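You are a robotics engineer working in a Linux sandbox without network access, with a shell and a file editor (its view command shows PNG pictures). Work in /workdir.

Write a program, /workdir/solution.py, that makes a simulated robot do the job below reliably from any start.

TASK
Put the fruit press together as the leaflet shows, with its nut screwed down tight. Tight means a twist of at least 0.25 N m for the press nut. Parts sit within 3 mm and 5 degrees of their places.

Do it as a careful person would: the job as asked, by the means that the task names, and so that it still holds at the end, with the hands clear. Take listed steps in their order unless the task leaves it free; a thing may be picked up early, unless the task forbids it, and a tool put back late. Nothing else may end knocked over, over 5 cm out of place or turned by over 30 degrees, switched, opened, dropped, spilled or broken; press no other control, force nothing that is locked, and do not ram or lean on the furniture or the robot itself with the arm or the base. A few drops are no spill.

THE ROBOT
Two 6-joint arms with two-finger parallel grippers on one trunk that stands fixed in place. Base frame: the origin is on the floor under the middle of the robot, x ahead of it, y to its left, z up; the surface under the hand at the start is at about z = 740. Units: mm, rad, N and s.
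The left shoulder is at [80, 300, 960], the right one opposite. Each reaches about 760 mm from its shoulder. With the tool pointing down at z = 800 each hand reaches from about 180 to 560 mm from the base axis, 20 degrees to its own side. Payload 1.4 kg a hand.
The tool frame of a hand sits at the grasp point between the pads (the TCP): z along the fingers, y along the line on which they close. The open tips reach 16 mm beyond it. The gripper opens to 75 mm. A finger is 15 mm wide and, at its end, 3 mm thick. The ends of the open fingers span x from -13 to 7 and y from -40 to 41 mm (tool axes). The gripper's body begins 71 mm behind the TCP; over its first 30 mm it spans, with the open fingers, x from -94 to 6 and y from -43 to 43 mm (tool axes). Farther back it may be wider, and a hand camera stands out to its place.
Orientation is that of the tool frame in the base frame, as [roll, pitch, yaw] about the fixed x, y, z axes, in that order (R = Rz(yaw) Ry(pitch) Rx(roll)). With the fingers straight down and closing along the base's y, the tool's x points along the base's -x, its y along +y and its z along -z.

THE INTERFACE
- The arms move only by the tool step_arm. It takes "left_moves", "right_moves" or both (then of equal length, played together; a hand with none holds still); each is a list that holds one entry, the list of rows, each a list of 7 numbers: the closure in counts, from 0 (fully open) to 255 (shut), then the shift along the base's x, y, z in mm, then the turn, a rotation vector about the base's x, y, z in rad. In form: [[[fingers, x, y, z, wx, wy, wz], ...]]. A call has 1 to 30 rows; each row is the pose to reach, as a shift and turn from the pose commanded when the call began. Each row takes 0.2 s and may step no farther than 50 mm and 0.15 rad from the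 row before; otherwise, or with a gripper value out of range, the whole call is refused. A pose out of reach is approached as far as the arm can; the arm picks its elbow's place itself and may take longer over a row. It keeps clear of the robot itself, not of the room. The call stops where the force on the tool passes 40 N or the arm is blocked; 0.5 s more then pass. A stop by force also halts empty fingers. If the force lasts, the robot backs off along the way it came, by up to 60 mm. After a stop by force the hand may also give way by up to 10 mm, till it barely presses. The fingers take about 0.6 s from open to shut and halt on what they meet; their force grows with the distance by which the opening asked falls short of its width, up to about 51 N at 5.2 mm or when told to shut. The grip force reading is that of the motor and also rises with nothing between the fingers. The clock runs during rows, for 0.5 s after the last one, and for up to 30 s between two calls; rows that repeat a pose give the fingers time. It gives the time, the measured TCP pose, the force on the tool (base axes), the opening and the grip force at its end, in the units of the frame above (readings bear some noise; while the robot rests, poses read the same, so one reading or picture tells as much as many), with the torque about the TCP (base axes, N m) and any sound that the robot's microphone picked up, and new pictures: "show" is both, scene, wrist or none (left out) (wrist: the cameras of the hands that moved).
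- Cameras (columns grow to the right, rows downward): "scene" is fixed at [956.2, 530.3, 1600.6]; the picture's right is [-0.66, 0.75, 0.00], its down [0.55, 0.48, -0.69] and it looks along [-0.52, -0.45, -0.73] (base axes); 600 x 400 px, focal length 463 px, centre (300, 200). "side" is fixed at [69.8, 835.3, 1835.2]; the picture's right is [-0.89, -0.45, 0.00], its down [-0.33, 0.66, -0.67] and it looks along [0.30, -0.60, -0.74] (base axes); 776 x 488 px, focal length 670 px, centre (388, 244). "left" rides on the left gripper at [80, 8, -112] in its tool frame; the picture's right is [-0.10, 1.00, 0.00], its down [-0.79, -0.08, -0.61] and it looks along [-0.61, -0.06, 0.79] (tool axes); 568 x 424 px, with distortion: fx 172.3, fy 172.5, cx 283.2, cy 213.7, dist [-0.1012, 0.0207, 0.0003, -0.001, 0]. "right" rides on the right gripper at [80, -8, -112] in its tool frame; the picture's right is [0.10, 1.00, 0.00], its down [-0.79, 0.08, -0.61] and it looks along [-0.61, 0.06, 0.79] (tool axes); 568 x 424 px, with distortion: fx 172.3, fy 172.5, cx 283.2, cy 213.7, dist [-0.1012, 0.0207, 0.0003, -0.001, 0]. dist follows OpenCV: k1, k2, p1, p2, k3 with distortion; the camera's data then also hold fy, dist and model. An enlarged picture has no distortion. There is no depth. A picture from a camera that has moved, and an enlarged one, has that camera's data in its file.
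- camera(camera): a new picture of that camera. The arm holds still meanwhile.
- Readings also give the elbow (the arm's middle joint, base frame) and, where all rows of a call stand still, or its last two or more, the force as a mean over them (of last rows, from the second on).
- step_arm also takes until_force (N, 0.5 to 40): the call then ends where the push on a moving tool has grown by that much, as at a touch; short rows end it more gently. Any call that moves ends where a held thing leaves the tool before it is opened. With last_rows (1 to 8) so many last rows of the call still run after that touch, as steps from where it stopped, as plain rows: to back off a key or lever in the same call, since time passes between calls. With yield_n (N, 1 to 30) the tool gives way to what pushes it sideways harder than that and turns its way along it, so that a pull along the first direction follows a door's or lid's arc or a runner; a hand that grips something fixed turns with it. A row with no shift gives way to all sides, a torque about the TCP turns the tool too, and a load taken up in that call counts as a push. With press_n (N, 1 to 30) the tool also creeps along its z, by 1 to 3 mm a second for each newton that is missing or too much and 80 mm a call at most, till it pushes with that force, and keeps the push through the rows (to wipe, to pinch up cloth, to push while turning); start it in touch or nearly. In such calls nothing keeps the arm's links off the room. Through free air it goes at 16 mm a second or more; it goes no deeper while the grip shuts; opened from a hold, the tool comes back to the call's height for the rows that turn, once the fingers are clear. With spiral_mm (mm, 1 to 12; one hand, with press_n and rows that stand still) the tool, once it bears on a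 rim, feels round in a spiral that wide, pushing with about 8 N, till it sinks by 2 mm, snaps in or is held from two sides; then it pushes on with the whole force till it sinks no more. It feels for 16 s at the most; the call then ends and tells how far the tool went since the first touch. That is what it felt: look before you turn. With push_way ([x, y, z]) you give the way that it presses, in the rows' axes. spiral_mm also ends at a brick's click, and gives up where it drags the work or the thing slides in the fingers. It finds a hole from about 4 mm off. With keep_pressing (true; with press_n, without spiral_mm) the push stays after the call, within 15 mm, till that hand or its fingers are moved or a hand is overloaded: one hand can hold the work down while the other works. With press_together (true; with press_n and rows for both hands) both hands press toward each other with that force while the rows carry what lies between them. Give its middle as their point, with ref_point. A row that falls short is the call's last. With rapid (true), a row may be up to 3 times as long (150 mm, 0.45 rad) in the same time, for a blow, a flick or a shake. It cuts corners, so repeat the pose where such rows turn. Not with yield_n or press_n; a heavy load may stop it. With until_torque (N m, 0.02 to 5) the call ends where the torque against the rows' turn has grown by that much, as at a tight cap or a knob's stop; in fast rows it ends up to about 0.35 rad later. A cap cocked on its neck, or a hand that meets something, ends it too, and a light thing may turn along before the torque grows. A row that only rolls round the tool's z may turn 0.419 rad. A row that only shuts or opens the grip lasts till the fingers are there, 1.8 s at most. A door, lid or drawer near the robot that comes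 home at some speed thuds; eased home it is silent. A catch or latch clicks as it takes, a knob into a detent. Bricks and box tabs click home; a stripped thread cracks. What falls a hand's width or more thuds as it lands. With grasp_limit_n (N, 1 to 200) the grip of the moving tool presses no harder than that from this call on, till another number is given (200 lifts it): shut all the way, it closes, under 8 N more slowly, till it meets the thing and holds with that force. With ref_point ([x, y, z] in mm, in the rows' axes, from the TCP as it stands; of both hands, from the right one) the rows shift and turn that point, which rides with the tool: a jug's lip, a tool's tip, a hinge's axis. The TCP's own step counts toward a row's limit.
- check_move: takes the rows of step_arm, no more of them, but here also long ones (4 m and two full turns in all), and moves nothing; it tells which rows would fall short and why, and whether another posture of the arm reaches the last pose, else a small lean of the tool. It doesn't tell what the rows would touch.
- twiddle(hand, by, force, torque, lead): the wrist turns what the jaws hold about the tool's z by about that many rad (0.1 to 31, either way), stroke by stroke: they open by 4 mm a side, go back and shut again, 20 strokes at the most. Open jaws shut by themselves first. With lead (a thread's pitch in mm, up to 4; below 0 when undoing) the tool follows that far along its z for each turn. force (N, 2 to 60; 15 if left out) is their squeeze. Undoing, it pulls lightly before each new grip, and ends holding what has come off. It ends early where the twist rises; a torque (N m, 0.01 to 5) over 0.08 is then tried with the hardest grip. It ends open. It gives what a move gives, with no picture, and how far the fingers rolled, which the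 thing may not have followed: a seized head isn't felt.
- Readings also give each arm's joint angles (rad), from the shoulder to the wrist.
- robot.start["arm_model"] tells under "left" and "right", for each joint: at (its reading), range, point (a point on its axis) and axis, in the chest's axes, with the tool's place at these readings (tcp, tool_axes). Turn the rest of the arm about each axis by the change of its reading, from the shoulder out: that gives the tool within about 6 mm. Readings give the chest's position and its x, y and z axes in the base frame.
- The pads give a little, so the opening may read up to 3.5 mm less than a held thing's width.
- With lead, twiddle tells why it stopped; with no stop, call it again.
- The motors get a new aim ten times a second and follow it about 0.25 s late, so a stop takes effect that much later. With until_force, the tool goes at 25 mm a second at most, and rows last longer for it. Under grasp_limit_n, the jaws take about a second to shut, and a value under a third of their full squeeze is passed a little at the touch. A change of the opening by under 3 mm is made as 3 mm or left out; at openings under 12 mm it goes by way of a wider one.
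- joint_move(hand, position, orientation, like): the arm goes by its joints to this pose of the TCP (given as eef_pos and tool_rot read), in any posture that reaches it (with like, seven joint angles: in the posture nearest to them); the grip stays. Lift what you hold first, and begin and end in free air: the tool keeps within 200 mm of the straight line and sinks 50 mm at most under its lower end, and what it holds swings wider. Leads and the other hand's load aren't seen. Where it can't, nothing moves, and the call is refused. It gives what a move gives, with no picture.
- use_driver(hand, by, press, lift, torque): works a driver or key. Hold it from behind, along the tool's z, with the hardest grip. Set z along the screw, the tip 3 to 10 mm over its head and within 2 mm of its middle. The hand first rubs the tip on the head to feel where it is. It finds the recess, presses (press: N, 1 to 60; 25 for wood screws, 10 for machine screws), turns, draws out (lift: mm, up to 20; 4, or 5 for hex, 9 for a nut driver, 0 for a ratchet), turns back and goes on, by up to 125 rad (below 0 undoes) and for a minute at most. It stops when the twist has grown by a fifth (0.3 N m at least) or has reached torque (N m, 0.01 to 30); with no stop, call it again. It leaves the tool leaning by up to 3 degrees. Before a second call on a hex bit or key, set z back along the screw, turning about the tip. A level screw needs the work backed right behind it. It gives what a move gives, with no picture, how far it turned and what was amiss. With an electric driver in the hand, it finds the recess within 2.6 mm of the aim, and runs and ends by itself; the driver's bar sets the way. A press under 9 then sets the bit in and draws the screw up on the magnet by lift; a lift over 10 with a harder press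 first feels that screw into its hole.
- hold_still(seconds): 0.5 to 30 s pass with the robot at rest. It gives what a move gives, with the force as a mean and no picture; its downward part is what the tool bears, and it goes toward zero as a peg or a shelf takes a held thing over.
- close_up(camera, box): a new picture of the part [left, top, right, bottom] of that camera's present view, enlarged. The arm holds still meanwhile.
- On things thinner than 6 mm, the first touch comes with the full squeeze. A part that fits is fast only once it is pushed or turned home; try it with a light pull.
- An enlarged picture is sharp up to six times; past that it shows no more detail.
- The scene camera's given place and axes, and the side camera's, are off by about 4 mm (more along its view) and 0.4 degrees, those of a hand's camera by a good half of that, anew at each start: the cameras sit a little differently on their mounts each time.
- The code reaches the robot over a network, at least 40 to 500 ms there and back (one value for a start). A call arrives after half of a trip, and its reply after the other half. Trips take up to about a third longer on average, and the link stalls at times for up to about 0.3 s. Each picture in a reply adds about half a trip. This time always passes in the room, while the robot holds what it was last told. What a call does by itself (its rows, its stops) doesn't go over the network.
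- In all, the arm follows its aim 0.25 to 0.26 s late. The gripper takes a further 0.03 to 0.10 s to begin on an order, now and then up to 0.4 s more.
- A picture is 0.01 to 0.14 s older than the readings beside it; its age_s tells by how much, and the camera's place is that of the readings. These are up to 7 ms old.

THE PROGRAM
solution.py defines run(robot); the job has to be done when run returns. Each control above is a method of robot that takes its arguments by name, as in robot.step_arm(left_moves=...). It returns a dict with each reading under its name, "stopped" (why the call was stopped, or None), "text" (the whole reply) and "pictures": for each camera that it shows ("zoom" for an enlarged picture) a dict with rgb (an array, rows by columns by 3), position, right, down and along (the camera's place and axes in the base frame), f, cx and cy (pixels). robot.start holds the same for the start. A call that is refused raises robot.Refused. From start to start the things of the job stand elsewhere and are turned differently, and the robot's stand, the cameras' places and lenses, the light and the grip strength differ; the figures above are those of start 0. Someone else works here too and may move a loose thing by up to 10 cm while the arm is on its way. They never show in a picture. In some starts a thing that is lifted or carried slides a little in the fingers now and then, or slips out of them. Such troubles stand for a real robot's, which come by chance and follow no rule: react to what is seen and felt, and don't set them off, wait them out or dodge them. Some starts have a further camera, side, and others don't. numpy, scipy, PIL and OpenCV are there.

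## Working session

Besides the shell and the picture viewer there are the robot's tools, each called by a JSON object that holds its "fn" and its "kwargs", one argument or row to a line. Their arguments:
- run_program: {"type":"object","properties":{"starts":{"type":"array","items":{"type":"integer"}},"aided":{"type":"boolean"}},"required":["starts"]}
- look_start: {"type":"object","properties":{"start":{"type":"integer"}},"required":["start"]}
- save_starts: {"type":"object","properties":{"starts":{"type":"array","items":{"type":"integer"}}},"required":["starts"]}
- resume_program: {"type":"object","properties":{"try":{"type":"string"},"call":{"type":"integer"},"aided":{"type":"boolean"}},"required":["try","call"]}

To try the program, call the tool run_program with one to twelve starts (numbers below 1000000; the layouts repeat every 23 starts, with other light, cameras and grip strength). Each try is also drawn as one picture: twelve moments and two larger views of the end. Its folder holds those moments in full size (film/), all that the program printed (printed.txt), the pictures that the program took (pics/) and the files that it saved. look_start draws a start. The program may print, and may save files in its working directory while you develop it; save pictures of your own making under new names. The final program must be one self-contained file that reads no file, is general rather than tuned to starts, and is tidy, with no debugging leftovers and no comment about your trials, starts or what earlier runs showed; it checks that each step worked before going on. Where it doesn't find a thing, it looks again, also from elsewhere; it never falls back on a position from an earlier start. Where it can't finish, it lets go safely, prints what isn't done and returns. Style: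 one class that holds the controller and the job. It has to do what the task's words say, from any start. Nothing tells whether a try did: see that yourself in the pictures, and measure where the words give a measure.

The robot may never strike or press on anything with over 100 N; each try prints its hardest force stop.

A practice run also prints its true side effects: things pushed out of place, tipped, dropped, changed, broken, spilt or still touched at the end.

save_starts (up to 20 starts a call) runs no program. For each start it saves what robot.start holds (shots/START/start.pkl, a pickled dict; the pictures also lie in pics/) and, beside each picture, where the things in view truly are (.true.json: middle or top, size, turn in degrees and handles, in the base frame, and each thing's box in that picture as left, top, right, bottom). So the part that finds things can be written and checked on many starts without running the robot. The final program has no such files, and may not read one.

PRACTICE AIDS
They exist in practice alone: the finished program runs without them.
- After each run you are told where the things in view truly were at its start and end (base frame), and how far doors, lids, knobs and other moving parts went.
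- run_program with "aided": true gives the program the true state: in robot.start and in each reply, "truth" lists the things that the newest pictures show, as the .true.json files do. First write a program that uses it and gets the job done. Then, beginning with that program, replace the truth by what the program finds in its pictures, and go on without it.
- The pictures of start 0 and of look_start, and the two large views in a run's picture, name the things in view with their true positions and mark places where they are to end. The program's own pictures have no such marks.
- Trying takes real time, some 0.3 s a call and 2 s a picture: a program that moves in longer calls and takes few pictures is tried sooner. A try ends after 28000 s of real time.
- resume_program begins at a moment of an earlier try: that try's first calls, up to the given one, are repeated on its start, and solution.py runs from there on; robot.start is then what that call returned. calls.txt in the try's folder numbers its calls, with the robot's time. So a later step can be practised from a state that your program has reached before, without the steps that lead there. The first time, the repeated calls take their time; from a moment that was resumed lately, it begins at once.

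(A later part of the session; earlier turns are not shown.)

```bash
cd /workdir; sed -n 330,620p src/f_job.py
```

```text
            hand, planned = shove.hand, apply(thing.pose, thing.part.middle)
            self.set_fingers(hand, 0)
            self.travel(hand, shifted(shove.start, HOVER * UP))
            self.locate(hand, thing)
            T = shifted(shove.start, apply(thing.pose, thing.part.middle) - planned)
            thing.pose, thing.lost = shove.end, True
            self.servo(hand, shifted(T, 4 * UP), TIP, 2)
            self.glide(hand, T, free=False)
            self.glide(hand, shifted(T, shove.shift), 6, free=False)
            self.glide(hand, shifted(self.tool(hand), HOVER * UP - 12 * unit(shove.shift)), free=False)

    def examine_hold(self, hand, wary):
        """Measures how the held thing lies in the fingers. If wary, it believes only in a slide that is plain to see."""
        arm, thing = self.arms[hand], self.arms[hand].held
        points = apply(thing.pose, thing.part.skin)
        views = self.look_at_press(hand, points) if self.in_press(thing) else [self.look(hand, points)]
        T, lever = self.tool(hand), np.eye(6)
        lever[:3, 3:] = np.cross(arm.first_hold[:3, 3] - PAD, np.eye(3))
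        arm.hold, best = arm.first_hold, FOUND
        for slide, swing in (thing.part.give, (3.5, 0.07), (8, 0.2)):
            spread = np.kron(np.eye(2), T[:3, :3]) @ lever * [slide, 0.5, slide, 0.008, swing, 0.015]
            found = fit(views, thing.part.shape, T @ arm.first_hold, spread @ spread.T, self.shapes(thing))
            if found.support > best:
                arm.hold = inv(T) @ found.pose
            best = max(best, found.support + (0.1 if wary else 0.02), SURE * wary)
        self.move_held(hand)

    def jiggle(self, hand, T, radius, force):
        """Presses down and feels round in a spiral, out to that radius and back."""
        turns = np.arange(0, 3 + radius / 2, 1 / 7)[1:]
        radii = radius * np.minimum(turns / (turns[-1] - 0.5), 2 * (turns[-1] - turns))
        circle = about(2, 2 * np.pi * turns)[..., 0] * radii[:, None]
        self.follow(hand, self.posture_for(hand, shifted(T, circle)), push=-force * UP, free=False)

    def lower(self, hand, target, height):
        """Lowers the held thing from that height into its guides. Tells whether it went home."""
        arm, searches = self.arms[hand], [(3, 3), (6.5, 3), (4, 7)]
        T = target @ inv(arm.hold)

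        def miss():
            return (arm.held.pose - target)[:3, 3]

        home = max(0.25 * height, 3)
        for stage in [height - 11, -3] if height > 15 else [-3]:
            self.glide(hand, shifted(T, stage * UP), 5, free=False)
            while miss()[2] > max(stage + 3, home) and searches:
                self.jiggle(hand, shifted(T, (miss()[2] - 2) * UP), *searches.pop(0))
        return miss()[2] < home + 1 and np.hypot(*miss()[:2]) < 9

    def leave(self, hand, axial=False):
        """Eases the arm, opens the fingers and draws them up, or back along their length."""
        arm = self.arms[hand]
        self.follow(hand, [self.posture(hand)], free=False)
        arm.held, arm.axial = None, axial
        self.move_fingers(hand, max(arm.opening + GAP_TO_LEAVE + 2, 13))
        self.glide(hand, over(self.tool(hand), HOVER if axial else LIFT, axial))
        arm.axial = False

    def put(self, plan):
        """Brings the held thing to the plan's end and leaves it there."""
        hand, arm, thing = plan.hand, self.arms[plan.hand], plan.thing
        drop = thing.part.drop * (plan.final and not plan.nudge)

        def end(shift):
            return shifted(self.base.pose @ plan.end, shift)

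        def servo(shift, tolerance):
            self.servo(hand, end(shift) @ inv(arm.hold), arm.hold[:3, 3], tolerance)

        if not plan.nudge:
            self.travel(hand, end(plan.shifts[0]) @ inv(arm.hold))
            for wary in (True, False, True):
                self.examine_hold(hand, wary)
                servo(plan.shifts[-1] + 4 * UP, 2.5)
                servo(plan.shifts[-1], 1.0)
                if plan.shifts is SET_DOWN:
                    self.glide(hand, end(-4 * UP) @ inv(arm.hold), 5, free=False)
                    break
                if self.lower(hand, end(drop * UP), plan.shifts[-1][2] - drop):
                    break
                self.glide(hand, end(plan.shifts[-1] + 8 * UP) @ inv(arm.hold), free=False)
            else:
                raise RuntimeError(f'the {thing.part.name} does not go into its place')
        if plan.final and thing.part.slides:
            servo(max(thing.pose[2, 3] - end(0 * UP)[2, 3], drop) * UP, 1.2)
        thing.lost = True
        self.leave(hand)
        thing.pose = end(0 * UP)
        if plan.final:
            views = self.look_at_press(hand, apply(thing.pose, thing.part.skin))
            found = fit(views, thing.part.shape, end(0 * UP), doubt(2, 1.5, 0.02, 0.03), self.shapes(thing))
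            thing.pose, thing.lost = found.pose, found.support < 0.5
        else:
            thing.lost = False

    def carry_out(self, plan):
        self.take(plan)
        if plan.onward:
            self.travel(plan.hand, self.base.pose @ plan.end @ inv(self.arms[plan.hand].hold))
            self.take(plan.onward)
        self.put(plan.onward or plan)

    def sits(self, thing, place, play):
        """Whether a thing is in a place, give or take that play in the plane. The nut may be on its way down."""
        miss = apart(thing.part, thing.pose, self.base.pose @ place)
        turn = np.linalg.norm(miss[3:] if thing.part.fits < 10 else tilt_of(thing.pose))
        lowest = NUT_SEAT - place[2, 3] - 3 if thing.part is NUT else -3
        return np.hypot(*miss[:2]) < play and lowest < miss[2] < 3 + (thing.part is NUT) and turn < 0.05 + play / 100

    def unload(self, failed):
        """Sets down what a hand still holds after its plan has failed: in a stand, or else on the bench."""
        thing, part, slots = failed.thing, failed.thing.part, self.free_slots(failed.thing)
        wanted = np.zeros((2, len(part.grips.costs)), bool)
        wanted[failed.side, failed.grip] = True
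        options = [(self.free_spots(thing, [rest], 100), SET_DOWN) for rest in part.rests[::-1 if slots else 1]]
        for poses, shifts in [(slots if failed.final else [], part.approach)] + options:
            ways = poses and self.ways_to_leave(thing, poses, shifts, wanted)
            if ways and ways.merit.any():
                self.arms[failed.hand].plan = self.best_plan(thing, ways, ways)
                return self.put(self.arms[failed.hand].plan)
        raise RuntimeError(f'there is no room to set the {part.name} down')

    def free_hands(self):
        """Draws the working hands out of their trouble, and empties them."""
        for hand in sorted(self.working, key=lambda hand: bool(self.arms[hand].held)):
            arm = self.arms[hand]
            if not arm.held:
                self.move_fingers(hand, arm.opening + GAP_TO_LEAVE + 2)
            arm.bias = np.zeros(6)
            self.find_aim(hand)
            self.glide(hand, over(self.tool(hand), 10 if arm.held else LIFT, arm.axial), free=False)
            if arm.held:
                self.unload(arm.plan)

    # ---- screwing the nut down

    def crank_poses(self, hand, nut, lean, angles, rise=0.0):
        """The tool with its fingertips at the nut's bar, by those angles round from the side that faces away from it."""
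        centre = np.r_[self.base.pose[:2, 3], nut.pose[2, 3] + BAR_HEIGHT - 8 + rise]
        bearing = bearing_of(hand, centre)
        R = tool_turn(bearing + 0.35 * (np.minimum(angles, np.pi) - np.pi / 2), lean)
        return pose(centre + CRANK_RADIUS * about(2, bearing + angles)[..., 0] - R @ TIP, R)

    def crank_angle(self, hand):
        centre = self.base.pose[:3, 3]
        way = apply(self.tool(hand), TIP) - centre
        return (np.arctan2(way[1], way[0]) - bearing_of(hand, centre) + 0.8) % (2 * np.pi) - 0.8

    def choose_crank(self, nut):
        """The hand and the lean that serve best to push the bar round."""
        balls, obstacles = gripper_balls(0), self.obstacles(nut) + [(drum(17, 0, 41), nut.pose)]

        def merit(option):
            tools = np.vstack([self.crank_poses(option[0], nut, option[1], np.linspace(0.35, 4.5, 15), rise) for rise in (-4, 30)])
            spare = self.spare(option[0], tools).min()
            clear = clearance(placed_balls(tools, balls), balls[:, 3], obstacles).min()
            return min(spare / 0.2, 1) + min(clear / 5, 1) - 0.5 * option[1]

        return max(product(SIDE, np.arange(0.6, 1.25, 0.05)), key=merit)

    def strain(self, hand, nut, lean):
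        """Leans the fingertips on the bar harder and harder. Tells whether it stands the full twist."""
        for share in (0.5, 0.8, 1, 1):
            angle = self.crank_angle(hand)
            way = about(2, bearing_of(hand, self.base.pose[:3, 3]) + angle - np.pi / 2)[:, 0]
            self.follow(hand, self.posture_for(hand, self.crank_poses(hand, nut, lean, np.full(2, angle))),
                        push=share * TWIST / CRANK_RADIUS * way, free=False)
            if angle - self.crank_angle(hand) > 0.3:
                return False
        return angle - self.crank_angle(hand) < 0.06 and -self.arms[hand].force @ way * CRANK_RADIUS > TWIST / 2

    def crank(self, hand, nut, lean):
        """Pushes the bar on by about half a turn. Tells whether the nut has become tight."""
        def sweep(angles, rise=0.0):
            return self.posture_for(hand, self.crank_poses(hand, nut, lean, angles, rise))

        angle = (yaw_of(nut.pose) - bearing_of(hand, nut.pose[:3, 3]) - 0.8) % np.pi + 1.4
        self.travel(hand, self.crank_poses(hand, nut, lean, angle, 32))
        self.glide(hand, self.crank_poses(hand, nut, lean, angle))
        step = 0.7 if nut.pose[2, 3] < BENCH_Z + NUT_SEAT + 3 else 2.0
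        tight = False
        while angle > 0.4 and not tight:
            start, angle = angle, max(angle - step, 0.35)
            self.follow(hand, sweep(np.linspace(start, angle, int((start - angle) / 0.25) + 2)[1:]), free=False)
            if self.crank_angle(hand) > angle + 0.3:
                tight = self.strain(hand, nut, lean)
                angle = self.crank_angle(hand)
        angle = self.crank_angle(hand) + 0.15
        self.follow(hand, [sweep(angle)] * 2 + [sweep(angle, rise) for rise in (11, 22, 32)], free=False)
        return tight

    def look_at_nut(self, hand, nut):
        """Measures the height of the nut on the spindle and the turn of its bar."""
        centre = np.r_[self.base.pose[:2, 3], nut.pose[2, 3]]
        views = self.look_at_press(hand, centre + drum(62, -5, 45).corners[0])
        others = self.shapes(nut)
        seen = [[(view, thinned(visible_edges(view, NUT.shape, T, others), 150)) for view in views]
                for T in pose(centre) @ turned(48)[:24]]
        turn = np.argmax([sum(agreement(view, e, e.uv[None], 4)[0] for view, e in both if len(e.uv)) for both in seen])
        found = fit(views, NUT.shape, standing(*centre, turn * np.pi / 24), doubt(1, 2, 0.02, 0.1), others)
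        nut.pose = found.pose
        if found.support < FOUND or np.linalg.norm(nut.pose[:2, 3] - centre[:2]) > 4 or tilt_of(nut.pose) > 0.12:
            nut.lost = True
            raise RuntimeError('the nut is not on the spindle')

    def tighten(self, nut):
        """Cranks the nut down till it has twice stood the full twist."""
        hand, lean = self.choose_crank(nut)
        self.travel(hand, self.crank_poses(hand, nut, lean, np.pi / 2, 45))
        self.move_fingers(hand, 0)
        self.look_at_nut(hand, nut)
        proofs = 0
        for _ in range(24):
            proofs = proofs + 1 if self.crank(hand, nut, lean) else 0
            self.look_at_nut(hand, nut)
            if proofs >= 2 and nut.pose[2, 3] < BENCH_Z + NUT_SEAT + 3:
                return
        raise RuntimeError('the nut does not come tight')

    # ---- the job

    def prepare(self):
        for hand in SIDE:
            self.find_aim(hand)
            self.follow(hand, np.linspace(self.posture(hand), self.posture(hand) - [0, 0.25, 0, 0, 0, 0], 5)[1:])
            self.park(hand)
        self.find_base()
        for hand in SIDE:
            self.calibrate(hand)
            self.learn_fingers(hand)
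        self.survey()

    def open_steps(self):
        return [(part, place) for part, place in STEPS
                if not any(thing.placed and thing.part is part and self.sits(thing, place, 8) for thing in self.things)]

    def do_step(self):
        """Brings a part to its place in the first open step of the leaflet, and sees that it sits there."""
        troubles, troubled = 0, False
        for attempt in range(20):
            plan = None
            try:
                if troubled:
                    self.free_hands()
                    self.audit()
                troubled = False
                part, place = self.open_steps()[0]
                for thing in self.things:
                    if thing.lost:
                        self.hunt(thing, place)
                loose = [thing for thing in self.things if thing.part is part and not thing.placed]
                for thing in loose:
                    if self.sits(thing, place, min(2.2 + 0.2 * attempt, 3)):
                        if part is NUT:
                            self.tighten(thing)
                        thing.placed = True
                        return
                plan = self.choose(loose, [place for other, place in self.open_steps() if other is part])
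                self.carry_out(plan)
            except self.troubles as trouble:
                troubles, troubled = troubles + 1, True
                if troubles > 8:
                    raise
                print(f'{trouble}; trying again')
            if plan and (troubled or plan.final):
                plan.thing.failures += (plan,)
        raise RuntimeError('a part does not stay in its place')

    def assemble(self):
        """Does the job as far as it can, tells what is left undone, and clears the hands away."""
        try:
            self.prepare()
            for _ in range(2 * len(STEPS)):
                if self.open_steps():
                    self.do_step()
        except self.troubles as trouble:
            print(trouble)
        undone = ', '.join(dict.fromkeys(part.name for part, _ in self.open_steps()))
        print(f'not done: {undone}' if undone else 'the press is put together and its nut is tight')
        for _ in range(3):
            with suppress(*self.troubles):
                if undone:
                    self.free_hands()
                for hand in list(self.working):
                    self.park(hand)
                return


def run(robot):
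    PressAssembler(robot).assemble()
```

```bash
cd /workdir; cat src/c_parts.py
```

```text
# ----------------------------------------------------------------------------------------------------- gripper

PAD, TIP = np.array([-2.0, 0, 9]), np.array([0.0, 0, 15])  # in the tool frame
FINGERTIP = np.array([(-6, 0, 16), (6.5, 0, 16)])
RUN_UP = 16.0  # how far before a part a push on it begins

# A finger's sections in the tool frame: z, back x, front x, inner y and outer y (from the pad's face).
FINGER = np.array([(16, -7.4, 5.8, 0.4, 2.2), (10, -9.6, 6.5, 0, 3.4), (-2, -20.5, 5.4, 0.2, 5.9),
                   (-20, -36.1, 7.8, 1.3, 8.8), (-42, -57.6, 6.6, 3.0, 19.5), (-60, -94, 7, 3, 25)])


@cache
def gripper_shape(opening):
    rings = [level(rect(back, front, opening / 2 + inner, opening / 2 + outer), z) for z, back, front, inner, outer in FINGER]
    finger = join([loft([rings[i + 1], rings[i]], RUBBER, 2.0) for i in range(len(rings) - 1)])
    finger = join([plain(finger), only_marks(finger, (np.abs(finger.marks[:, 1, 2]) > 0.1) & (finger.marks[:, 0, 2] > -30))])
    body = [box(-94, 8, -64, 64, -88, -57, RUBBER), box(-10, 70, -9, 9, -130, -112, RUBBER)]
    return join([finger, mirrored(finger), *map(plain, body)])


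@cache
def gripper_balls(opening):
    """Balls (x, y, z, radius) that fill the gripper and its camera."""
    balls = []
    for z in (14.7, 11.5, 8, 4, 0, -4, -8.5, -13, -18, -24, -31, -39, -49):
        radius = np.interp(-z, [-16, 9, 25, 36, 46], [2.4, 7, 13, 18, 25]) / 2
        back = np.interp(-z, [-16, 4, 20, 34, 41, 49], [-6, -20, -35, -50, -60, -90])
        xs = np.linspace(7 - radius, back + 1.3 * radius, int((7 - back) / max(3.5, 1.3 * radius)) + 1)
        balls += [(x, side * (opening / 2 + radius), z, radius) for x in xs for side in (1, -1)]
    balls += [(x, y, -73, 14) for x in (-83, -63, -44, -24, -4) for y in (-33, -11, 11, 33)]
    balls += [(-44, 0, -100, 32), (-44, 0, -130, 32), (-44, 0, -170, 42), (-82, 0, -97, 17), (86, 0, -118, 20)]
    return np.array(balls + [(x, 0, -121, 9) for x in range(-10, 70, 14)])


def placed_balls(tools, balls):
    return balls[:, :3] @ tools[:, :3, :3].transpose(0, 2, 1) + tools[:, None, :3, 3]


def arm_balls(hand, q, tools, balls):
    """For many postures: the centres of the balls on the tool and of some that fill the forearm, and their radii."""
    points = chain(hand, q)[1]
    forearm = np.linspace(points[:, 2], points[:, 3], 6, axis=1)
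    return np.hstack([placed_balls(tools, balls), forearm]), np.r_[balls[:, 3], np.full(6, 40.0)]


def clearance(centres, radii, obstacles, far=30.0, bench=1.0):
    """For each set of balls (sets x balls x 3), its least distance to the (solid, pose) pairs and to the bench, where
    the distance to the bench counts that many times."""
    x, y, z = np.moveaxis(centres, -1, 0).copy()
    least, reach = (bench * (z - BENCH_Z - radii)).min(1, initial=far), radii + far
    west, east, south, north, under = x - reach, x + reach, y - reach, y + reach, z - reach
    for solid, T in obstacles:
        corners = apply(T, np.vstack(solid.corners))
        low, high = corners.min(0), corners.max(0)
        near = (under < high[2]) & (east > low[0]) & (west < high[0]) & (north > low[1]) & (south < high[1])
        sets, balls = np.nonzero(near)
        if len(sets):
            np.minimum.at(least, sets, gaps(solid, apply(inv(T), centres[sets, balls])) - radii[balls])
    return least


def fits_around(solid, T, opening):
    """Whether the open gripper at that pose keeps off a solid, with some play between its fingers."""
    balls = gripper_balls(opening - 6)
    return (gaps(solid, apply(T, balls[:, :3])) - balls[:, 3]).min() > -0.8


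def may_rest(part, T, obstacles):
    """Whether a part at that pose touches the bench or an obstacle without running into any."""
    points = apply(T, np.vstack([part.skin, part.core]))
    return -4 < clearance(points[None], np.zeros(len(points)), obstacles, bench=0.6)[0] < 7


def leeway(part, poses, obstacles):
    """How far a part keeps off the obstacles in each of its poses on the bench."""
    skins = np.maximum(placed_balls(poses, part.skin), [-np.inf, -np.inf, BENCH_Z + 1])
    return clearance(skins, np.zeros(len(part.skin)), obstacles, bench=100)


def strokes(part, T):
    """Straight pushes of a fingertip on the side of a part at T: where the tip starts, its way, and the part's poses
    after each 10 mm from the touch on, for as long as the tip doesn't slip off."""
    middle = apply(T, part.middle)
    for R, aside in product(turned(16)[:, :3, :3], np.linspace(-0.8, 0.8, 7) * part.size):
        way, eye, poses = R[:, 0], middle + R @ [-200, aside, 0], [T]
        (reach,), (normal,), _ = cast(part.solid, apply(inv(T), eye), way[None] @ T[:3, :3])
        while len(poses) < 10 and poses[-1][:3, :3] @ normal @ way < -0.72:
            tip = eye + (reach + 10 * len(poses) - 10) * way
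            lever = tip - apply(poses[-1], part.middle)
            turn = 10 * np.cross(lever, way)[2] / (0.55 * part.size ** 2 + lever @ lever)
            poses.append(pose(tip + 10 * way, about(2, turn)) @ pose(-tip) @ poses[-1])
        if len(poses) > 3:
            yield np.r_[(eye + (reach - RUN_UP) * way)[:2], max(middle[2] - 7, BENCH_Z + 1)], way, np.array(poses)


def over(tools, height, axial=False):
    """Tool poses drawn back by that height: upward, though not along the closing line, or else along the fingers."""
    closing = tools[..., :3, 1]
    way = np.where(np.expand_dims(axial, -1), -tools[..., :3, 2], UP - closing * closing[..., 2:])
    return shifted(tools, height * unit(way))


def arm_shape(hand, q):
    """Rough solids for an arm's links."""
    T, points, axes = chain(hand, q)
    ends = [*points[1:5], apply(T, [-44, 0, -88])]
    links = []
    for a, b, across in zip(ends, ends[1:], [*axes[1:4], T[:3, 1]]):
        along = unit(b - a)
        link = plain(box(-42, 42, -42, 42, -30, np.linalg.norm(b - a) + 10, RUBBER, step=np.inf))
        links.append(moved(link, pose(a, np.column_stack([np.cross(across, along), across, along]))))
    return join(links)


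def arm_obstacles(hand, q, T, opening):
    """An arm in that posture, with its tool at T, as the other hand has to keep off it."""
    camera = box(66, 106, -20, 20, -138, -98, RUBBER, step=np.inf)
    return [(arm_shape(hand, q), np.eye(4)), (grown(join([gripper_shape(round(opening)), camera]), 7), T)]


# ------------------------------------------------------------------------------------------------------- parts
# A part's origin lies under its middle, on what it stands on. The base's x points away from its spout.

FLOOR, WALL_TOP, SPINDLE_TOP = 45.0, 65.6, 165.4
PLATE_TOP = FLOOR + 22
BLOCK_TOP = PLATE_TOP + 66
STAVE_TOP = FLOOR + 100
NUT_SEAT = BLOCK_TOP + 16
BAR_HEIGHT, CRANK_RADIUS = 29.6, 48.0  # on the nut
RACK_SLOTS = 42.0 * np.arange(-2, 3)
GAP_TO_TAKE, GAP_TO_LEAVE = 14.0, 8.0  # how much wider than a part the fingers open


def drum(radius, z0, z1, look=BENCH):
    return plain(lathe([(0, z0), (radius, z0), (radius, z1), (0, z1)], look))


def base_shape():
    wall = lathe([(95.2, FLOOR), (98.5, 41.2), (100.5, 41.2), (102.33, 65), (98.1, 65)], RED, (-2.977, 2.977), 4)
    outer = (wall.marks[:, 0, 2] > 60) | (np.hypot(*wall.marks[:, 0, :2].T) > 100)
    pocket = join([box(57.87, 61.91, -11, 11, FLOOR, WALL_TOP, RED), box(72.42, 77.56, -11, 11, FLOOR, WALL_TOP, RED)])
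    divider = loft([level([(65.6, -3.5), (74.05, -6.1), (74.05, 6.1), (65.6, 3.5)], z) for z in (FLOOR, 65.8)], RED)
    foot = box(95, 126.1, -13.6, 13.6, 0, 6.4, RED)
    half = join([box(-135.3, -98, 15.73, 19.44, FLOOR, 65, RED), box(-112.95, -109.05, 11, 15.73, FLOOR, 64, RED),
                 box(-121.8, -117.85, 11, 15.73, FLOOR, 64, RED), box(-2, 2, 8.9, 58, FLOOR, 53, RED)])
    return join([plain(wall), only_marks(wall, outer), drum(100, 41.2, FLOOR, RED), half, mirrored(half),
                 box(-135.3, -95, -19.3, 19.3, 41.2, FLOOR, RED),
                 around(join([moved(pocket, standing(yaw=np.pi / 10)), divider]), 10),
                 around(join([plain(foot), only_marks(foot, foot.marks[:, 0, 0] > 110)]), 3), drum(8.16, FLOOR, 99.6, RED),
                 lathe([(0, 99.6), (8.16, 99.6), (8.16, 163), (4.4, SPINDLE_TOP), (0, SPINDLE_TOP)], STEEL)])


def plate_shape():
    angles = np.arccos(3 / 56) * np.linspace(-1, 1, 31)
    arc = list(56.1 * np.column_stack([np.cos(angles), np.sin(angles)]))

    def slab(outline, step=np.inf):
        return loft([level(outline, 0), level(outline, 22)], OAK, step)

    side = join([slab([(3, 10), (55, 10)] + arc[18::2]), box(5, 28, 39.1, 46.1, 22, 29.7, OAK, top=(2, 2))])
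    return join([only_marks(slab(arc + [(3.1, 9.9), (9.8, 9.9), (9.8, -9.9), (3.1, -9.9)], 3.0)), side, mirrored(side),
                 slab([(9.8, -10), (55, -10), (56, 0), (55, 10), (9.8, 10)]), box(16, 49.8, -12.1, 12.1, 22, 42, OAK)])


def rack_shape():
    ends = zip([-101.8, *(RACK_SLOTS + 5.9)], [*(RACK_SLOTS - 5.9), 101.8])
    return join([box(-101.8, 101.8, -30, 30, 0, 7, PINE, step=4)] + [box(a, b, -30, 30, 7, 27.4, PINE) for a, b in ends])


def holder_shape():
    return join([box(-20.7, 20.7, -25, 25, 0, 7, PINE), around(box(2.9, 20.7, -25, 25, 7, 17.5, PINE), 2)])


def hoop_shape():
    lip = lathe([(62.7, 20), (77.2, 20), (77.2, 22), (62.7, 22)], STEEL, step=5)
    shown = (lip.marks[:, 0, 2] > 21) | (np.hypot(*lip.marks[:, 0, :2].T) < 64)
    return join([plain(lip), only_marks(lip, shown), plain(lathe([(75.2, 0), (77.2, 0), (77.2, 20), (75.2, 20)], STEEL))])


def collar_shape():
    rings = join([lathe([(8.73, 0), (18.05, 0), (18.05, 16), (8.73, 16)], IRON),
                  lathe([(17, 0), (28.05, 0), (28.05, 8.9), (17, 8.9)], IRON)])
    seam = (np.abs(np.hypot(*rings.marks[:, 0, :2].T) - 17.5) < 1) & (rings.marks[:, 0, 2] < 10)
    return join([new_shape(rings.corners, rings.planes, rings.looks, rods=rings.rods), only_marks(rings, ~seam)])


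def nut_shape():
    bar = lathe([(0, 17), (6.1, 17), (6.1, 58.2), (3.8, 60.5), (0, 60.5)], STEEL)
    return join([lathe([(0, 0), (17, 0), (17, 36.5), (12.8, 40.7), (0, 40.7)], RED, step=2),
                 around(moved(bar, pose([0, 0, BAR_HEIGHT], about(1, np.pi / 2))), 2)])


def tool_turn(yaw, lean):
    """The tool pointing down, leaned forward about its closing line, then turned about the vertical."""
    return about(2, yaw) @ about(1, -np.asarray(lean)) @ DOWNWARD


def grips(closing, width, places, heights, cost=0.0, rest=np.eye(4), slant=0.0, axial=False):
    """Grips on a part that rests so: at that yaw of the closing line, with the pads over each of the places and the
    fingertips at each of the heights. With a slant, which reaches farther, the closing line slopes and the part swings
    into line about its top edge as the fingers shut; if axial, they come along their length instead of straight down.
    Each grip is the tool's pose in the part's frame and its opening as it comes, the same as it holds, how little it
    is liked, and whether it is axial."""
    leans = np.radians(range(-50, 71, 5))
    for yaw, lean, xy, height in product((closing - np.pi / 2, closing + np.pi / 2), leans, places, heights):
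        R = tool_turn(yaw, lean)
        pad = np.r_[xy, height - ((FINGERTIP - PAD) @ R.T)[:, 2].min()]
        come = inv(rest) @ pose(pad, rot(slant * about(2, closing)[:, 1]) @ R) @ pose(-PAD)
        hold = inv(rest) @ pose(pad + 18 * abs(slant) * UP, R) @ pose(-PAD)
        off_centre = np.linalg.norm(xy - np.mean(places, 0))
        yield (come, round(min(width + GAP_TO_TAKE + 55 * abs(slant), 75)), hold, width,
               cost + 0.8 * (lean - 0.2) ** 2 + 0.01 * off_centre + 0.04 * (height - heights[0]), axial)


def kind(name, shape, turns, solid=None, mass=0.0, ways=(), approach=(), **traits):
    """A kind of part. turns: how often in a full turn it looks alike. solid: what stands in the hand's way. ways: the
    grips on it. approach: the stops (aside along its x, height) on the way into its place, the last one just over its
    guides. Further traits: fits, how often in a turn it fits its place; lying, the poses that it may fall over into;
    flips, whether it looks alike upside down; give, how far it may shift and swing in a sound grip; slides, whether
    its place leaves it play; drop, the height from which it is let go."""
    solid = solid or plain(shape)
    skin = np.vstack([shape.marks[:, 0]] + solid.corners)
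    low, high = skin.min(0), skin.max(0)
    core = np.random.default_rng(0).uniform(low, high, (3000, 3))
    traits = {'fits': turns, 'lying': [], 'flips': False, 'give': (1.5, 0.022), 'slides': False, 'drop': 0, **traits}
    part = SimpleNamespace(**traits, name=name, shape=shape, turns=turns, solid=solid, mass=mass,
                           skin=skin[np.unique((skin / 9).round(), axis=0, return_index=True)[1]],
                           core=core[gaps(shape, core) < 0][:60], middle=(low + high) / 2,
                           size=np.linalg.norm(high - low) / 2, approach=np.array([(x, 0, z) for x, z in approach]))
    part.rests = [pose(-part.middle * [1, 1, 0])] + part.lying
    part.likes = turned(turns)
    if part.flips:
        part.likes = np.vstack([part.likes, part.likes @ pose(2 * part.middle, about(0, np.pi))])
    columns = zip(*(grip for way in ways for grip in way if fits_around(solid, *grip[:2])))
    names = 'comes', 'spans', 'holds', 'widths', 'costs', 'axial'
    part.grips = SimpleNamespace(**dict(zip(names, map(np.array, columns))))
    return part


def loaded(stand, part, places, turns=1):
    """A stand with parts at those places in it, as one thing to look for."""
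    pieces = [(stand, np.eye(4))] + [(part, T) for T in places]
    return kind(part.name, join([moved(piece.shape, T) for piece, T in pieces]), turns, stand.solid, pieces=pieces)


def tipped(axis, length, thickness):
    """The pose on the bench of a box of that length that has fallen over about that axis."""
    R = about(axis, np.pi / 2)
    return pose(thickness / 2 * UP - R @ (length / 2 * UP), R)


def upside_down(height):
    return pose(height * UP, about(0, np.pi))


def along_x(*xs):
    return [(x, 0) for x in xs]


def along_y(*ys):
    return [(0, y) for y in ys]


BASE = kind('base', base_shape(), 1, join([
    around(loft([level([(55, -15), (101, -27), (101, 27), (55, 15)], z) for z in (40, 66)], RED), 12), drum(60, 40, 54),
    drum(8.3, 54, SPINDLE_TOP), box(-136, -95, -20, 20, 40, 65.5, RED),
    around(join([box(80, 105, -14, 14, 0, 40, RED), box(95, 127, -14, 14, 0, 12, RED)]), 3)]))
RACK = kind('rack', rack_shape(), 2, box(-102, 102, -30, 30, 0, 28, PINE))
HOLDER = kind('holder', holder_shape(), 2, box(-21, 21, -25, 25, 0, 18, PINE))
STRAINER = kind('strainer', box(-1.6, 1.6, -14.9, 14.9, 0, 36, STEEL, step=2), 2, None, 0.02,
                [grips(0, 3, along_y(-4, 0, 4), [23.5]), grips(0, 3, along_y(-12, 12), [23.5], 0.6, axial=True),
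                 grips(np.pi / 2, 30, along_x(12, 9, 0), [0.6], 0.3, tipped(1, 36, 3.2))],
                [(0, 34), (0, 23)], lying=[tipped(1, 36, 3.2)], flips=True, give=(1.0, 0.015))
PLATE_ON_EDGE = pose(-3 * UP, about(1, -np.pi / 2))
PLATE = kind('half plate', plate_shape(), 1, None, 0.08,
             [grips(np.pi / 2, 24, along_x(22, 27, 33, 38, 42), [25, 29, 32]),
              grips(0, 34, [(33, y) for y in (-8, -4, 0, 4, 8)], [25, 29], 0.3),
              grips(np.pi / 2, 7, list(product((11, 17), (-42.6, 42.6))), [22], 0.6),
              grips(0, 22, [(-11, y) for y in (-27, 27)], [30], 0.6, PLATE_ON_EDGE),
              grips(0, 52, [(29, y) for y in (-17, 17)], [23], 0.6, upside_down(42))],
             [(12, 40), (0, 25)], lying=[PLATE_ON_EDGE, upside_down(42)], slides=True)
BLOCK = kind('block', box(-12, 12, -40.1, 40.1, 0, 66, BEECH), 2, None, 0.09,
             [grips(0, 24, along_y(-34, -30, -23, -12, 0, 12, 23, 30, 34), [42, 48, 53]),
              *(grips(0, 24, along_y(-12, 0, 12), [34], 2.5 * abs(a), slant=a) for a in (-0.75, -0.6, 0.6, 0.75)),
              grips(np.pi / 2, 66, [(0, 0)], [56], 0.6, tipped(0, 66, 80.2)),
              grips(0, 66, along_y(28, 15, 0), [3, 8], 0.6, tipped(1, 66, 24))],
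             [(8, 34), (0.5, 12)], lying=[tipped(0, 66, 80.2), tipped(1, 66, 24)], flips=True, slides=True)
STAVE = kind('stave', box(-5.05, 5.05, -16.5, 16.5, 0, 100, OAK, top=(1.8, 2), foot=(1.8, 2)), 2, None, 0.025,
             [grips(0, 10, along_y(-6, -3, 0, 3, 6), [76, 80]), grips(np.pi / 2, 33, [(0, 0)], [78, 84], 0.3),
              grips(np.pi / 2, 33, along_x(40, 32, 16, 0), [1.5], 0.6, tipped(1, 100, 10.1)),
              grips(0, 10, along_y(40, 20, 0), [16], 0.9, tipped(0, 100, 33))],
             [(0, 36), (0, 24)], lying=[tipped(1, 100, 10.1), tipped(0, 100, 33)], flips=True, give=(0.7, 0.007))
HOOP = kind('hoop', hoop_shape(), 36, None, 0.2, [grips(0, 14.5, [(70, 0)], [10])], [(0, 34), (0, 23)],
            give=(1.5, 0.05), slides=True, drop=8)
COLLAR = kind('collar', collar_shape(), 24, join([drum(28, 0, 9), drum(18, 9, 16)]), 0.2,
              [grips(0, 36, [(0, 0)], [8.5]), grips(0, 56, [(0, 0)], [4], 0.6, upside_down(16))],
              [(0, 48), (0, 37)], lying=[upside_down(16)])
NUT_ON_SIDE = pose([0, 20, 17], about(0, np.pi / 2))
NUT = kind('nut', nut_shape(), 2, join([drum(17, 0, 41), box(-60.5, 60.5, -6, 6, 23.5, 35.7, STEEL)]), 0.29,
           [grips(np.pi / 2, 34, [(0, 0)], [14, 26]), grips(np.pi / 2, 34, [(0, 0)], [27], 0.6, upside_down(40.7)),
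            grips(np.pi / 2, 12, [(x, 20 - BAR_HEIGHT) for x in (-37, 37)], [9], 0.9, NUT_ON_SIDE)],
           [(0, 19), (0, 9)], lying=[NUT_ON_SIDE, upside_down(40.7)], fits=24)

# Stands, with the places of what they hold at the start.
STANDS = [(RACK, STAVE, [standing(x, 0, 8) for x in RACK_SLOTS]), (HOLDER, STRAINER, [standing(z=8)])]
DECK = [(-130, -440), (163, -440), (170, -433), (170, 433), (163, 440), (-130, 440)]
TRUNK = join([drum(60, 100, 900, RUBBER), loft([level(DECK, 48), level(DECK, 122)], RUBBER, np.inf),
              *(moved(drum(63, 100, 330, RUBBER), pose(point * [1, 1, 0])) for point in SHOULDER.values())])
LEAFLET_ZONE = loft([level(rect(190, 500, -320, 230), 0), level(rect(350, 400, -320, 230), 250)], BENCH, np.inf)

# The leaflet's steps: each part and its place on the base.
STAVE_ANGLES = np.radians([18, -18, 54, -54, -90, 90, 126, -126, 162, -162])
STEPS = ([(STRAINER, standing(-115.4, 0, FLOOR))]
         + [(PLATE, standing(0, 0, FLOOR, yaw)) for yaw in (0, np.pi)]
         + [(BLOCK, standing(yaw=yaw) @ standing(25.5, 0, PLATE_TOP)) for yaw in (np.pi / 2, -np.pi / 2)]
         + [(STAVE, standing(yaw=yaw) @ standing(67.2, 0, FLOOR)) for yaw in STAVE_ANGLES]
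         + [(HOOP, standing(z=STAVE_TOP - 19)), (COLLAR, standing(z=BLOCK_TOP)), (NUT, standing(z=SPINDLE_TOP - 5))])
```

```bash
cd /workdir; cat src/a_geo.py src/b_solid.py
```

```text
"""Assembles the fruit press as its leaflet shows and screws its nut down tight.

Every part is found by fitting its model to the edges in the pictures. The bolted base is the landmark against which
the arms and cameras are calibrated. Lengths are in mm, angles in rad, poses are 4 x 4 matrices in the base frame.
"""
from contextlib import suppress
from dataclasses import make_dataclass
from functools import cache
from itertools import product
from operator import itemgetter
from types import SimpleNamespace

import cv2
import numpy as np
from scipy.optimize import linear_sum_assignment
from scipy.spatial.transform import Rotation

BENCH_Z = 740.0
UP = np.array([0.0, 0.0, 1.0])
HALF_TURNS = np.array([np.diag(signs) for signs in ((1, 1, 1), (1, -1, -1), (-1, 1, -1), (-1, -1, 1))])  # and none
by_score = itemgetter(0)


# ---------------------------------------------------------------------------------------------------- geometry

def unit(v):
    v = np.asarray(v, float)
    return v / np.maximum(np.linalg.norm(v, axis=-1, keepdims=True), 1e-12)


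def rot(v):
    angle = np.linalg.norm(v)
    x, y, z = np.divide(v, max(angle, 1e-12))
    K = np.array([[0, -z, y], [z, 0, -x], [-y, x, 0]])
    return np.eye(3) + np.sin(angle) * K + (1 - np.cos(angle)) * K @ K


def rotvec(R):
    return Rotation.from_matrix(R).as_rotvec()


def about(axis, angle):
    """Turns about the x, y or z axis (0, 1, 2); the angle may be an array."""
    R = np.zeros(np.shape(angle) + (3, 3))
    i, j = (axis + 1) % 3, (axis + 2) % 3
    R[..., axis, axis] = 1
    R[..., i, i] = R[..., j, j] = np.cos(angle)
    R[..., j, i] = np.sin(angle)
    R[..., i, j] = -R[..., j, i]
    return R


def pose(p=(0, 0, 0), R=np.eye(3)):
    T = np.zeros(np.broadcast_shapes(np.shape(p)[:-1], np.shape(R)[:-2]) + (4, 4))
    T[..., :3, :3], T[..., :3, 3], T[..., 3, 3] = R, p, 1
    return T


def standing(x=0.0, y=0.0, z=0.0, yaw=0.0):
    return pose([x, y, z], about(2, yaw))


def turned(count):
    """That many even turns about the vertical."""
    return pose(R=about(2, 2 * np.pi * np.arange(count) / count))


def inv(T):
    return pose(-T[:3, :3].T @ T[:3, 3], T[:3, :3].T)


def apply(T, points):
    return np.asarray(points, float) @ T[:3, :3].T + T[:3, 3]


def shifted(T, shift):
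    return pose(shift) @ T


def twist(T, x):
    """T shifted by x[:3] and turned by x[3:] about its own origin, in base axes."""
    return pose(T[:3, 3] + x[:3], rot(x[3:]) @ T[:3, :3])


def offset(T, origin):
    """The twist that takes origin to T."""
    return np.r_[T[:3, 3] - origin[:3, 3], rotvec(T[:3, :3] @ origin[:3, :3].T)]


def between(start, end, mm, rad):
    """Poses on the straight way from start (left out) to end, in steps of at most that size."""
    way = offset(end, start)
    count = int(max(np.linalg.norm(way[:3]) / mm, np.linalg.norm(way[3:]) / rad)) + 1
    return [twist(start, way * (k + 1) / count) for k in range(count)]


def yaw_of(T):
    return np.arctan2(T[1, 0], T[0, 0])


def tilt_of(T):
    return np.arccos(np.clip(T[2, 2], -1, 1))


def doubt(shift, rise, tilt, turn):
    """Covariance of a pose from its spreads in the plane, in height, in tilt and about the vertical."""
    return np.diag(np.square([shift, shift, rise, tilt, tilt, turn]))


def centred(cov, point):
    """The covariance of a pose whose doubt is given at a point that lies so far off its origin."""
    lever = np.eye(6)
    lever[:3, 3:] = np.cross(np.eye(3), point)
    return lever @ cov @ lever.T


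# -------------------------------------------------------------------------------------------------------- arms

SIDE, OTHER = {'left': 1.0, 'right': -1.0}, {'left': 'right', 'right': 'left'}
SHOULDER = {hand: np.array([60, 300 * side, 960]) for hand, side in SIDE.items()}
UPPER_ARM, FOREARM, WRIST = 264.0, 252.23, 74.0
TCP_FROM_WRIST = np.array([44.0, 0.0, 166.3])
DOWNWARD = np.diag([-1.0, 1.0, -1.0])
JOINT_LOW = np.array([-2.5, -1.536, 0.5, -1.536, -1.536, -2.059])
JOINT_HIGH = np.array([2.5, 2.059, 3.054, 1.536, 1.536, 2.059])
GRAVITY = np.array([0, 0, -9.81])
STIFFNESS = np.array([80.0, 80.0, 80.0, 10.0, 10.0, 10.0])  # N m / rad
LAG = np.radians([0.43, 0.85, 0.28, 0.25, 0.37, 0.38])  # how far each joint trails its aim, by friction and play
LAG_ONSET = np.radians([0.07, 0.05, 0.25, 0.25, 0.13, 0.15])  # the travel over which half of that builds up
LEVERS = np.array([500.0, 500.0, 400.0, 250.0, 250.0, 250.0])  # mm of way that a rad of each joint counts for


# What parts the true tool from the read one: the joints' offsets, their sag under weight, their play, the links'
# lengths, the shoulder's place, the camera's seat, and a rest that holds only near the place where it was seen.
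OFFSETS, SAG, PLAY, STRETCH, MOUNT, SEAT, REST = map(slice, (0, 6, 10, 13, 15, 18, 24), (6, 10, 13, 15, 18, 24, 30))
IDEAL = np.zeros(30)
ARM_TYPICAL = np.r_[np.zeros(6), np.radians([0.04, 0.03, 0.25, 0.9]), np.radians([0.2, 0.05, 0.04]), np.zeros(17)]
ARM_SPREAD = np.r_[np.radians([0.7, 0.8, 0.8, 2.5, 2.5, 3.5]), np.radians([0.04, 0.06, 0.1, 0.3]),
                   np.radians([0.05, 0.04, 0.03]), [1.5, 1.5], [6.0, 4.0, 3.0], [2.0, 2.0, 4.0], np.radians([0.25] * 3),
                   np.radians([0.05, 0.05, 0.07, 0.1, 0.1, 0.1])]

# All that is learnt from the landmark: its own pose, the scene camera's error and each arm's errors.
PRESS, SCENE, ARM = slice(0, 3), slice(3, 9), {'left': slice(9, 39), 'right': slice(39, 69)}


def chain(hand, q, errors=IDEAL):
    """Tool pose, a point on each joint's axis, and the axes; q may hold many postures."""
    q = np.moveaxis(q, -1, 0)
    turn = about(2, q[0])
    out, across = turn[..., 0], turn[..., 1]
    upper, fore = [UPPER_ARM, FOREARM] + errors[STRETCH]

    def link(length, rise):
        return length * (np.cos(rise)[..., None] * out + np.sin(rise)[..., None] * UP)

    lean = np.pi - q[1] - q[2] - q[3]
    shoulder = SHOULDER[hand] + errors[MOUNT] + 20 * out
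    elbow = shoulder + link(upper, np.pi / 2 - q[1])
    hinge = elbow + link(fore, 1.811 - q[1] - q[2])
    wrist = hinge + link(WRIST, lean - np.pi / 2)
    leaned = turn @ about(1, -lean)
    R = leaned @ about(0, q[4]) @ about(2, q[5]) @ DOWNWARD
    points = np.stack([shoulder - 20 * out, shoulder, elbow, hinge, wrist, wrist], -2)
    axes = np.stack([turn[..., 2], across, across, across, leaned[..., 0], -R[..., 2]], -2)
    return pose(wrist + R @ TCP_FROM_WRIST, R), points, axes


def forward(hand, q, errors=IDEAL):
    return chain(hand, q, errors)[0]


def inverse(hand, T, errors=IDEAL):
    """Joint angles for tool poses; a pose out of reach gives a stretched arm."""
    R = T[..., :3, :3]
    upper, fore = [UPPER_ARM, FOREARM] + errors[STRETCH]
    wrist = T[..., :3, 3] - R @ TCP_FROM_WRIST - SHOULDER[hand] - errors[MOUNT]
    turn = np.arctan2(wrist[..., 1], wrist[..., 0])
    M = about(2, -turn) @ R @ DOWNWARD
    lean = np.arctan2(-M[..., 0, 2], M[..., 2, 2])
    x = np.hypot(wrist[..., 0], wrist[..., 1]) - 20 - WRIST * np.sin(lean)
    z = wrist[..., 2] + WRIST * np.cos(lean)
    bend = np.arccos(np.clip((x * x + z * z - upper ** 2 - fore ** 2) / (2 * upper * fore), -1, 1))
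    rise = np.arctan2(z, x) + np.arctan2(fore * np.sin(bend), upper + fore * np.cos(bend))
    q1, q2 = np.pi / 2 - rise, 1.811 - np.pi / 2 + bend
    return np.stack([turn, q1, q2, np.pi - q1 - q2 - lean, np.arcsin(np.clip(-M[..., 1, 2], -1, 1)),
                     np.arctan2(M[..., 1, 0], M[..., 1, 1])], -1)


def within_range(q):
    """The posture within the joints' ranges; an arm stretched too far is drawn back along its line."""
    return (q + max(JOINT_LOW[2] - q[2], 0) * np.array([0, -0.5, 1, -0.5, 0, 0])).clip(JOINT_LOW, JOINT_HIGH)


def bearing_of(hand, point):
    return np.arctan2(*(point - SHOULDER[hand])[1::-1])


def room(q):
    """How far a posture stays within the joints' ranges."""
    return np.minimum(q - JOINT_LOW, JOINT_HIGH - q).min(-1)


def joint_torques(hand, q, point, force):
    """Torques (N m) that a force at a point on the tool puts on the joints."""
    _, points, axes = chain(hand, q)
    return (np.cross(point - points, force) * axes).sum(1) / 1000


def weight_torques(hand, q, load):
    """Torques of the arm's own weight and of a load (kg) in its fingers."""
    T, points, axes = chain(hand, q)
    centres = [points[1:3].mean(0), points[2:4].mean(0), points[3:5].mean(0), points[4],
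               apply(T, [-44, 0, -100]), T[:3, 3]]
    masses = np.array([1.47, 0.98, 0.47, 0.4, 0.75, load])
    carried = np.array([1, 2, 3, 4, 5, 5])[:, None] >= np.arange(6)
    moments = (np.cross(np.array(centres)[:, None] - points, GRAVITY) * axes).sum(-1) / 1000
    return masses @ (moments * carried)


def true_joints(hand, q, aim, load, errors):
    """The true joint angles at those readings."""
    angles = q + errors[OFFSETS] + errors[REST]
    angles[1:5] += errors[SAG] * weight_torques(hand, q, load)[1:5]
    angles[[0, 4, 5]] -= errors[PLAY] * np.tanh((aim - q)[[0, 4, 5]] / 0.003)
    return angles


# ------------------------------------------------------------------------------------------------------ shapes

# How each material's upper face looks against the bench: log brightness, log red/green, log green/blue.
BENCH, RED, OAK, BEECH, PINE, STEEL, IRON, RUBBER = range(8)
LOOKS = np.array([[0, 0, 0], [-0.45, 1.3, 0.1], [0.1, 0.42, 0.33], [0.35, 0.38, 0.5], [0.4, 0.2, 0.5],
                  [0.6, 0, 0.05], [-0.6, 0, 0], [-0.6, 0, 0]])
CHANNELS = np.array([[0.3, 0.6, 0.1], [1, -1, 0], [0, 1, -1]])
TRUST = np.array([1.0, 4.0, 3.0])


def new_shape(corners=(), planes=(), looks=(), marks=(), mark_looks=(), rods=()):
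    """Convex solids (corners, planes, looks), marks on their edges (place, tangent, the two faces' normals) and
    places on round sides (rods), whose outline depends on the eye."""
    return SimpleNamespace(corners=list(corners), planes=list(planes), looks=list(looks), rods=list(rods),
                           marks=np.reshape(marks, (-1, 4, 3)), mark_looks=np.array(mark_looks, int), packed=None)


def join(shapes):
    return new_shape(**{key: [item for shape in shapes for item in getattr(shape, key)]
                        for key in ('corners', 'planes', 'looks', 'marks', 'mark_looks', 'rods')})


def moved(shape, T):
    R, p = T[:3, :3], T[:3, 3]
    marks = shape.marks @ R.T
    marks[:, 0] += p
    planes = [np.column_stack([f[:, :3] @ R.T, f[:, 3] + f[:, :3] @ R.T @ p]) for f in shape.planes]
    return new_shape([apply(T, c) for c in shape.corners], planes, shape.looks, marks, shape.mark_looks,
                     [(T @ rod[0],) + rod[1:] for rod in shape.rods])


def mirrored(shape):
    return moved(shape, np.diag([1.0, -1.0, 1.0, 1.0]))


def around(shape, count):
    return join([moved(shape, T) for T in turned(count)])


def grown(shape, margin):
    return new_shape(shape.corners, [faces + [0, 0, 0, margin] for faces in shape.planes], shape.looks)


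def plain(shape):
    return new_shape(shape.corners, shape.planes, shape.looks)


def only_marks(shape, keep=slice(None)):
    return new_shape(marks=shape.marks[keep], mark_looks=shape.mark_looks[keep])


def level(xy, z):
    return np.column_stack([xy, np.full(len(xy), float(z))])


def rect(x0, x1, y0, y1, inset=0.0):
    return [(x0 + inset, y0 + inset), (x1 - inset, y0 + inset), (x1 - inset, y1 - inset), (x0 + inset, y1 - inset)]


def loft(rings, look, step=3.0):
    """A convex solid through stacked counter-clockwise polygons."""
    rings = np.array(rings, float)
    n = rings.shape[1]
    after = np.roll(rings, -1, 1)
    sides = unit(np.cross(after[:-1] - rings[1:], after[1:] - rings[:-1]))
    low, high = (unit(np.cross(r - r.mean(0), np.roll(r, -1, 0) - r.mean(0)).sum(0)) for r in (rings[0], rings[-1]))
    bands = np.concatenate([np.tile(-low, (1, n, 1)), sides, np.tile(high, (1, n, 1))])
    normals = np.vstack([-low, high, sides.reshape(-1, 3)])
    normals = normals[np.sort(np.unique(normals.round(3) + 0.0, axis=0, return_index=True)[1])]
    edges = [(rings[k, i], after[k, i], bands[k, i], bands[k + 1, i]) for k in range(len(rings)) for i in range(n)]
    edges += [(rings[k, i], rings[k + 1, i], sides[k, i - 1], sides[k, i]) for k in range(len(sides)) for i in range(n)]
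    marks = []
    for a, b, n1, n2 in edges:
        count = int(np.linalg.norm(b - a) / step + 0.4) if n1 @ n2 < 0.97 else 0
        marks += [[a + (b - a) * (j + 0.7) / (count + 0.4), unit(b - a), n1, n2] for j in range(count)]
    corners = rings.reshape(-1, 3)
    planes = np.column_stack([normals, (corners @ normals.T).max(0)])
    return new_shape([corners], [planes], [look], marks, [look] * len(marks))


def box(x0, x1, y0, y1, z0, z1, look, top=None, foot=None, step=3.0):
    """A box; top and foot are (inset, height) of the bevels there."""
    rings = [(foot[0], z0), (0, z0 + foot[1])] if foot else [(0, z0)]
    rings += [(0, z1 - top[1]), (top[0], z1)] if top else [(0, z1)]
    return loft([level(rect(x0, x1, y0, y1, inset), z) for inset, z in rings], look, step)


def lathe(profile, look, span=(0, 2 * np.pi), step=3.0):
    """A convex (radius, height) outline, counter-clockwise, turned about z."""
    profile = np.array(profile, float)
    run = np.roll(profile, -1, 0) - profile
    out = unit(np.column_stack([run[:, 1], -run[:, 0]]))
    arc = span[1] - span[0]

    def swung(rz, a):
        return np.stack(np.broadcast_arrays(rz[..., 0] * np.cos(a), rz[..., 0] * np.sin(a), rz[..., 1]), -1)

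    if profile[:, 0].min() > 0:
        cuts = np.linspace(*span, int(arc * np.sqrt(profile[:, 0].max()) / 1.7) + 2)
        solids = [[swung(profile, b), swung(profile, a)] for a, b in zip(cuts, cuts[1:])]
    else:
        solids = [[swung(p, np.linspace(0, 2 * np.pi, 16, endpoint=False)) for p in profile if p[0] > 0]]
    marks, rods = [], []
    for i, p in enumerate(profile):
        count = int(p[0] * arc / step)
        a = span[0] + arc * (np.arange(count) + 0.5) / max(count, 1)
        marks += list(np.stack([swung(p, a), swung(np.array([1.0, 0]), a + np.pi / 2),
                                swung(out[i - 1], a), swung(out[i], a)], 1))
        count = int(np.linalg.norm(run[i]) / step + 0.4) if out[i, 0] > 0.3 else 0
        rods += [(np.eye(4), p + run[i] * (j + 0.7) / (count + 0.4), out[i], look) for j in range(count)]
    return join([loft(rings, look, np.inf) for rings in solids]
                + [new_shape(marks=marks, mark_looks=[look] * len(marks), rods=rods)])


def gaps(shape, points):
    """About how far points lie outside a shape; below 0 inside."""
    return np.min([(faces[:, :3] @ points.T - faces[:, 3:]).max(0) for faces in shape.planes], 0)


def packed(shape):
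    """The solids of a shape as arrays: faces, middles and bounding radii."""
    if shape.packed is None:
        most = max(len(f) for f in shape.planes)
        faces = np.array([np.vstack([f] + [f[:1]] * (most - len(f))) for f in shape.planes])
        middles = np.array([(c.min(0) + c.max(0)) / 2 for c in shape.corners])
        radii = np.array([np.linalg.norm(c - m, axis=1).max() for c, m in zip(shape.corners, middles)])
        shape.packed = faces, middles, radii
    return shape.packed


def cast(shape, eye, rays):
    """Distance, face normal and look of what unit rays from the eye first hit."""
    faces, middles, radii = packed(shape)
    reach, normal, look = np.full(len(rays), np.inf), np.zeros((len(rays), 3)), np.zeros(len(rays), int)
    to = middles - eye
    i, k = np.nonzero((to ** 2).sum(1) - np.maximum(rays @ to.T, 0) ** 2 < radii ** 2)
    if len(i):
        slope = np.einsum('nfc,nc->nf', faces[k, :, :3], rays[i])
        slope[np.abs(slope) < 1e-9] = 1e-9
        t = (faces[:, :, 3] - faces[:, :, :3] @ eye)[k] / slope
        enter = np.where(slope < 0, t, -np.inf)
        face, enter = enter.argmax(1), enter.max(1)
        hits = np.nonzero((enter > 0) & (enter < np.where(slope > 0, t, np.inf).min(1)))[0]
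        hits = hits[np.argsort(-enter[hits])]
        reach[i[hits]], normal[i[hits]] = enter[hits], faces[k[hits], face[hits], :3]
        look[i[hits]] = np.array(shape.looks)[k[hits]]
    return reach, normal, look


def marks_from(shape, eye):
    """The edge marks of a shape, with those on the outlines of its round sides as seen from the eye."""
    marks, looks = [shape.marks], list(shape.mark_looks)
    for T, (r, z), (nr, nz), look in shape.rods:
        e = (eye - T[:3, 3]) @ T[:3, :3]
        swing = np.arccos(np.clip((r * nr + (z - e[2]) * nz) / (nr * np.hypot(e[0], e[1]) + 1e-9), -1, 1))
        for way in (1, -1):
            a, b = np.arctan2(e[1], e[0]) + way * swing, way * 0.3
            mark = np.array([[r * np.cos(a), r * np.sin(a), z], [-nz * np.cos(a), -nz * np.sin(a), nr],
                             [nr * np.cos(a - b), nr * np.sin(a - b), nz], [nr * np.cos(a + b), nr * np.sin(a + b), nz]])
            mark = mark @ T[:3, :3].T
            mark[0] += T[:3, 3]
            marks.append(mark[None])
            looks.append(look)
    return np.concatenate(marks), np.array(looks, int)
```

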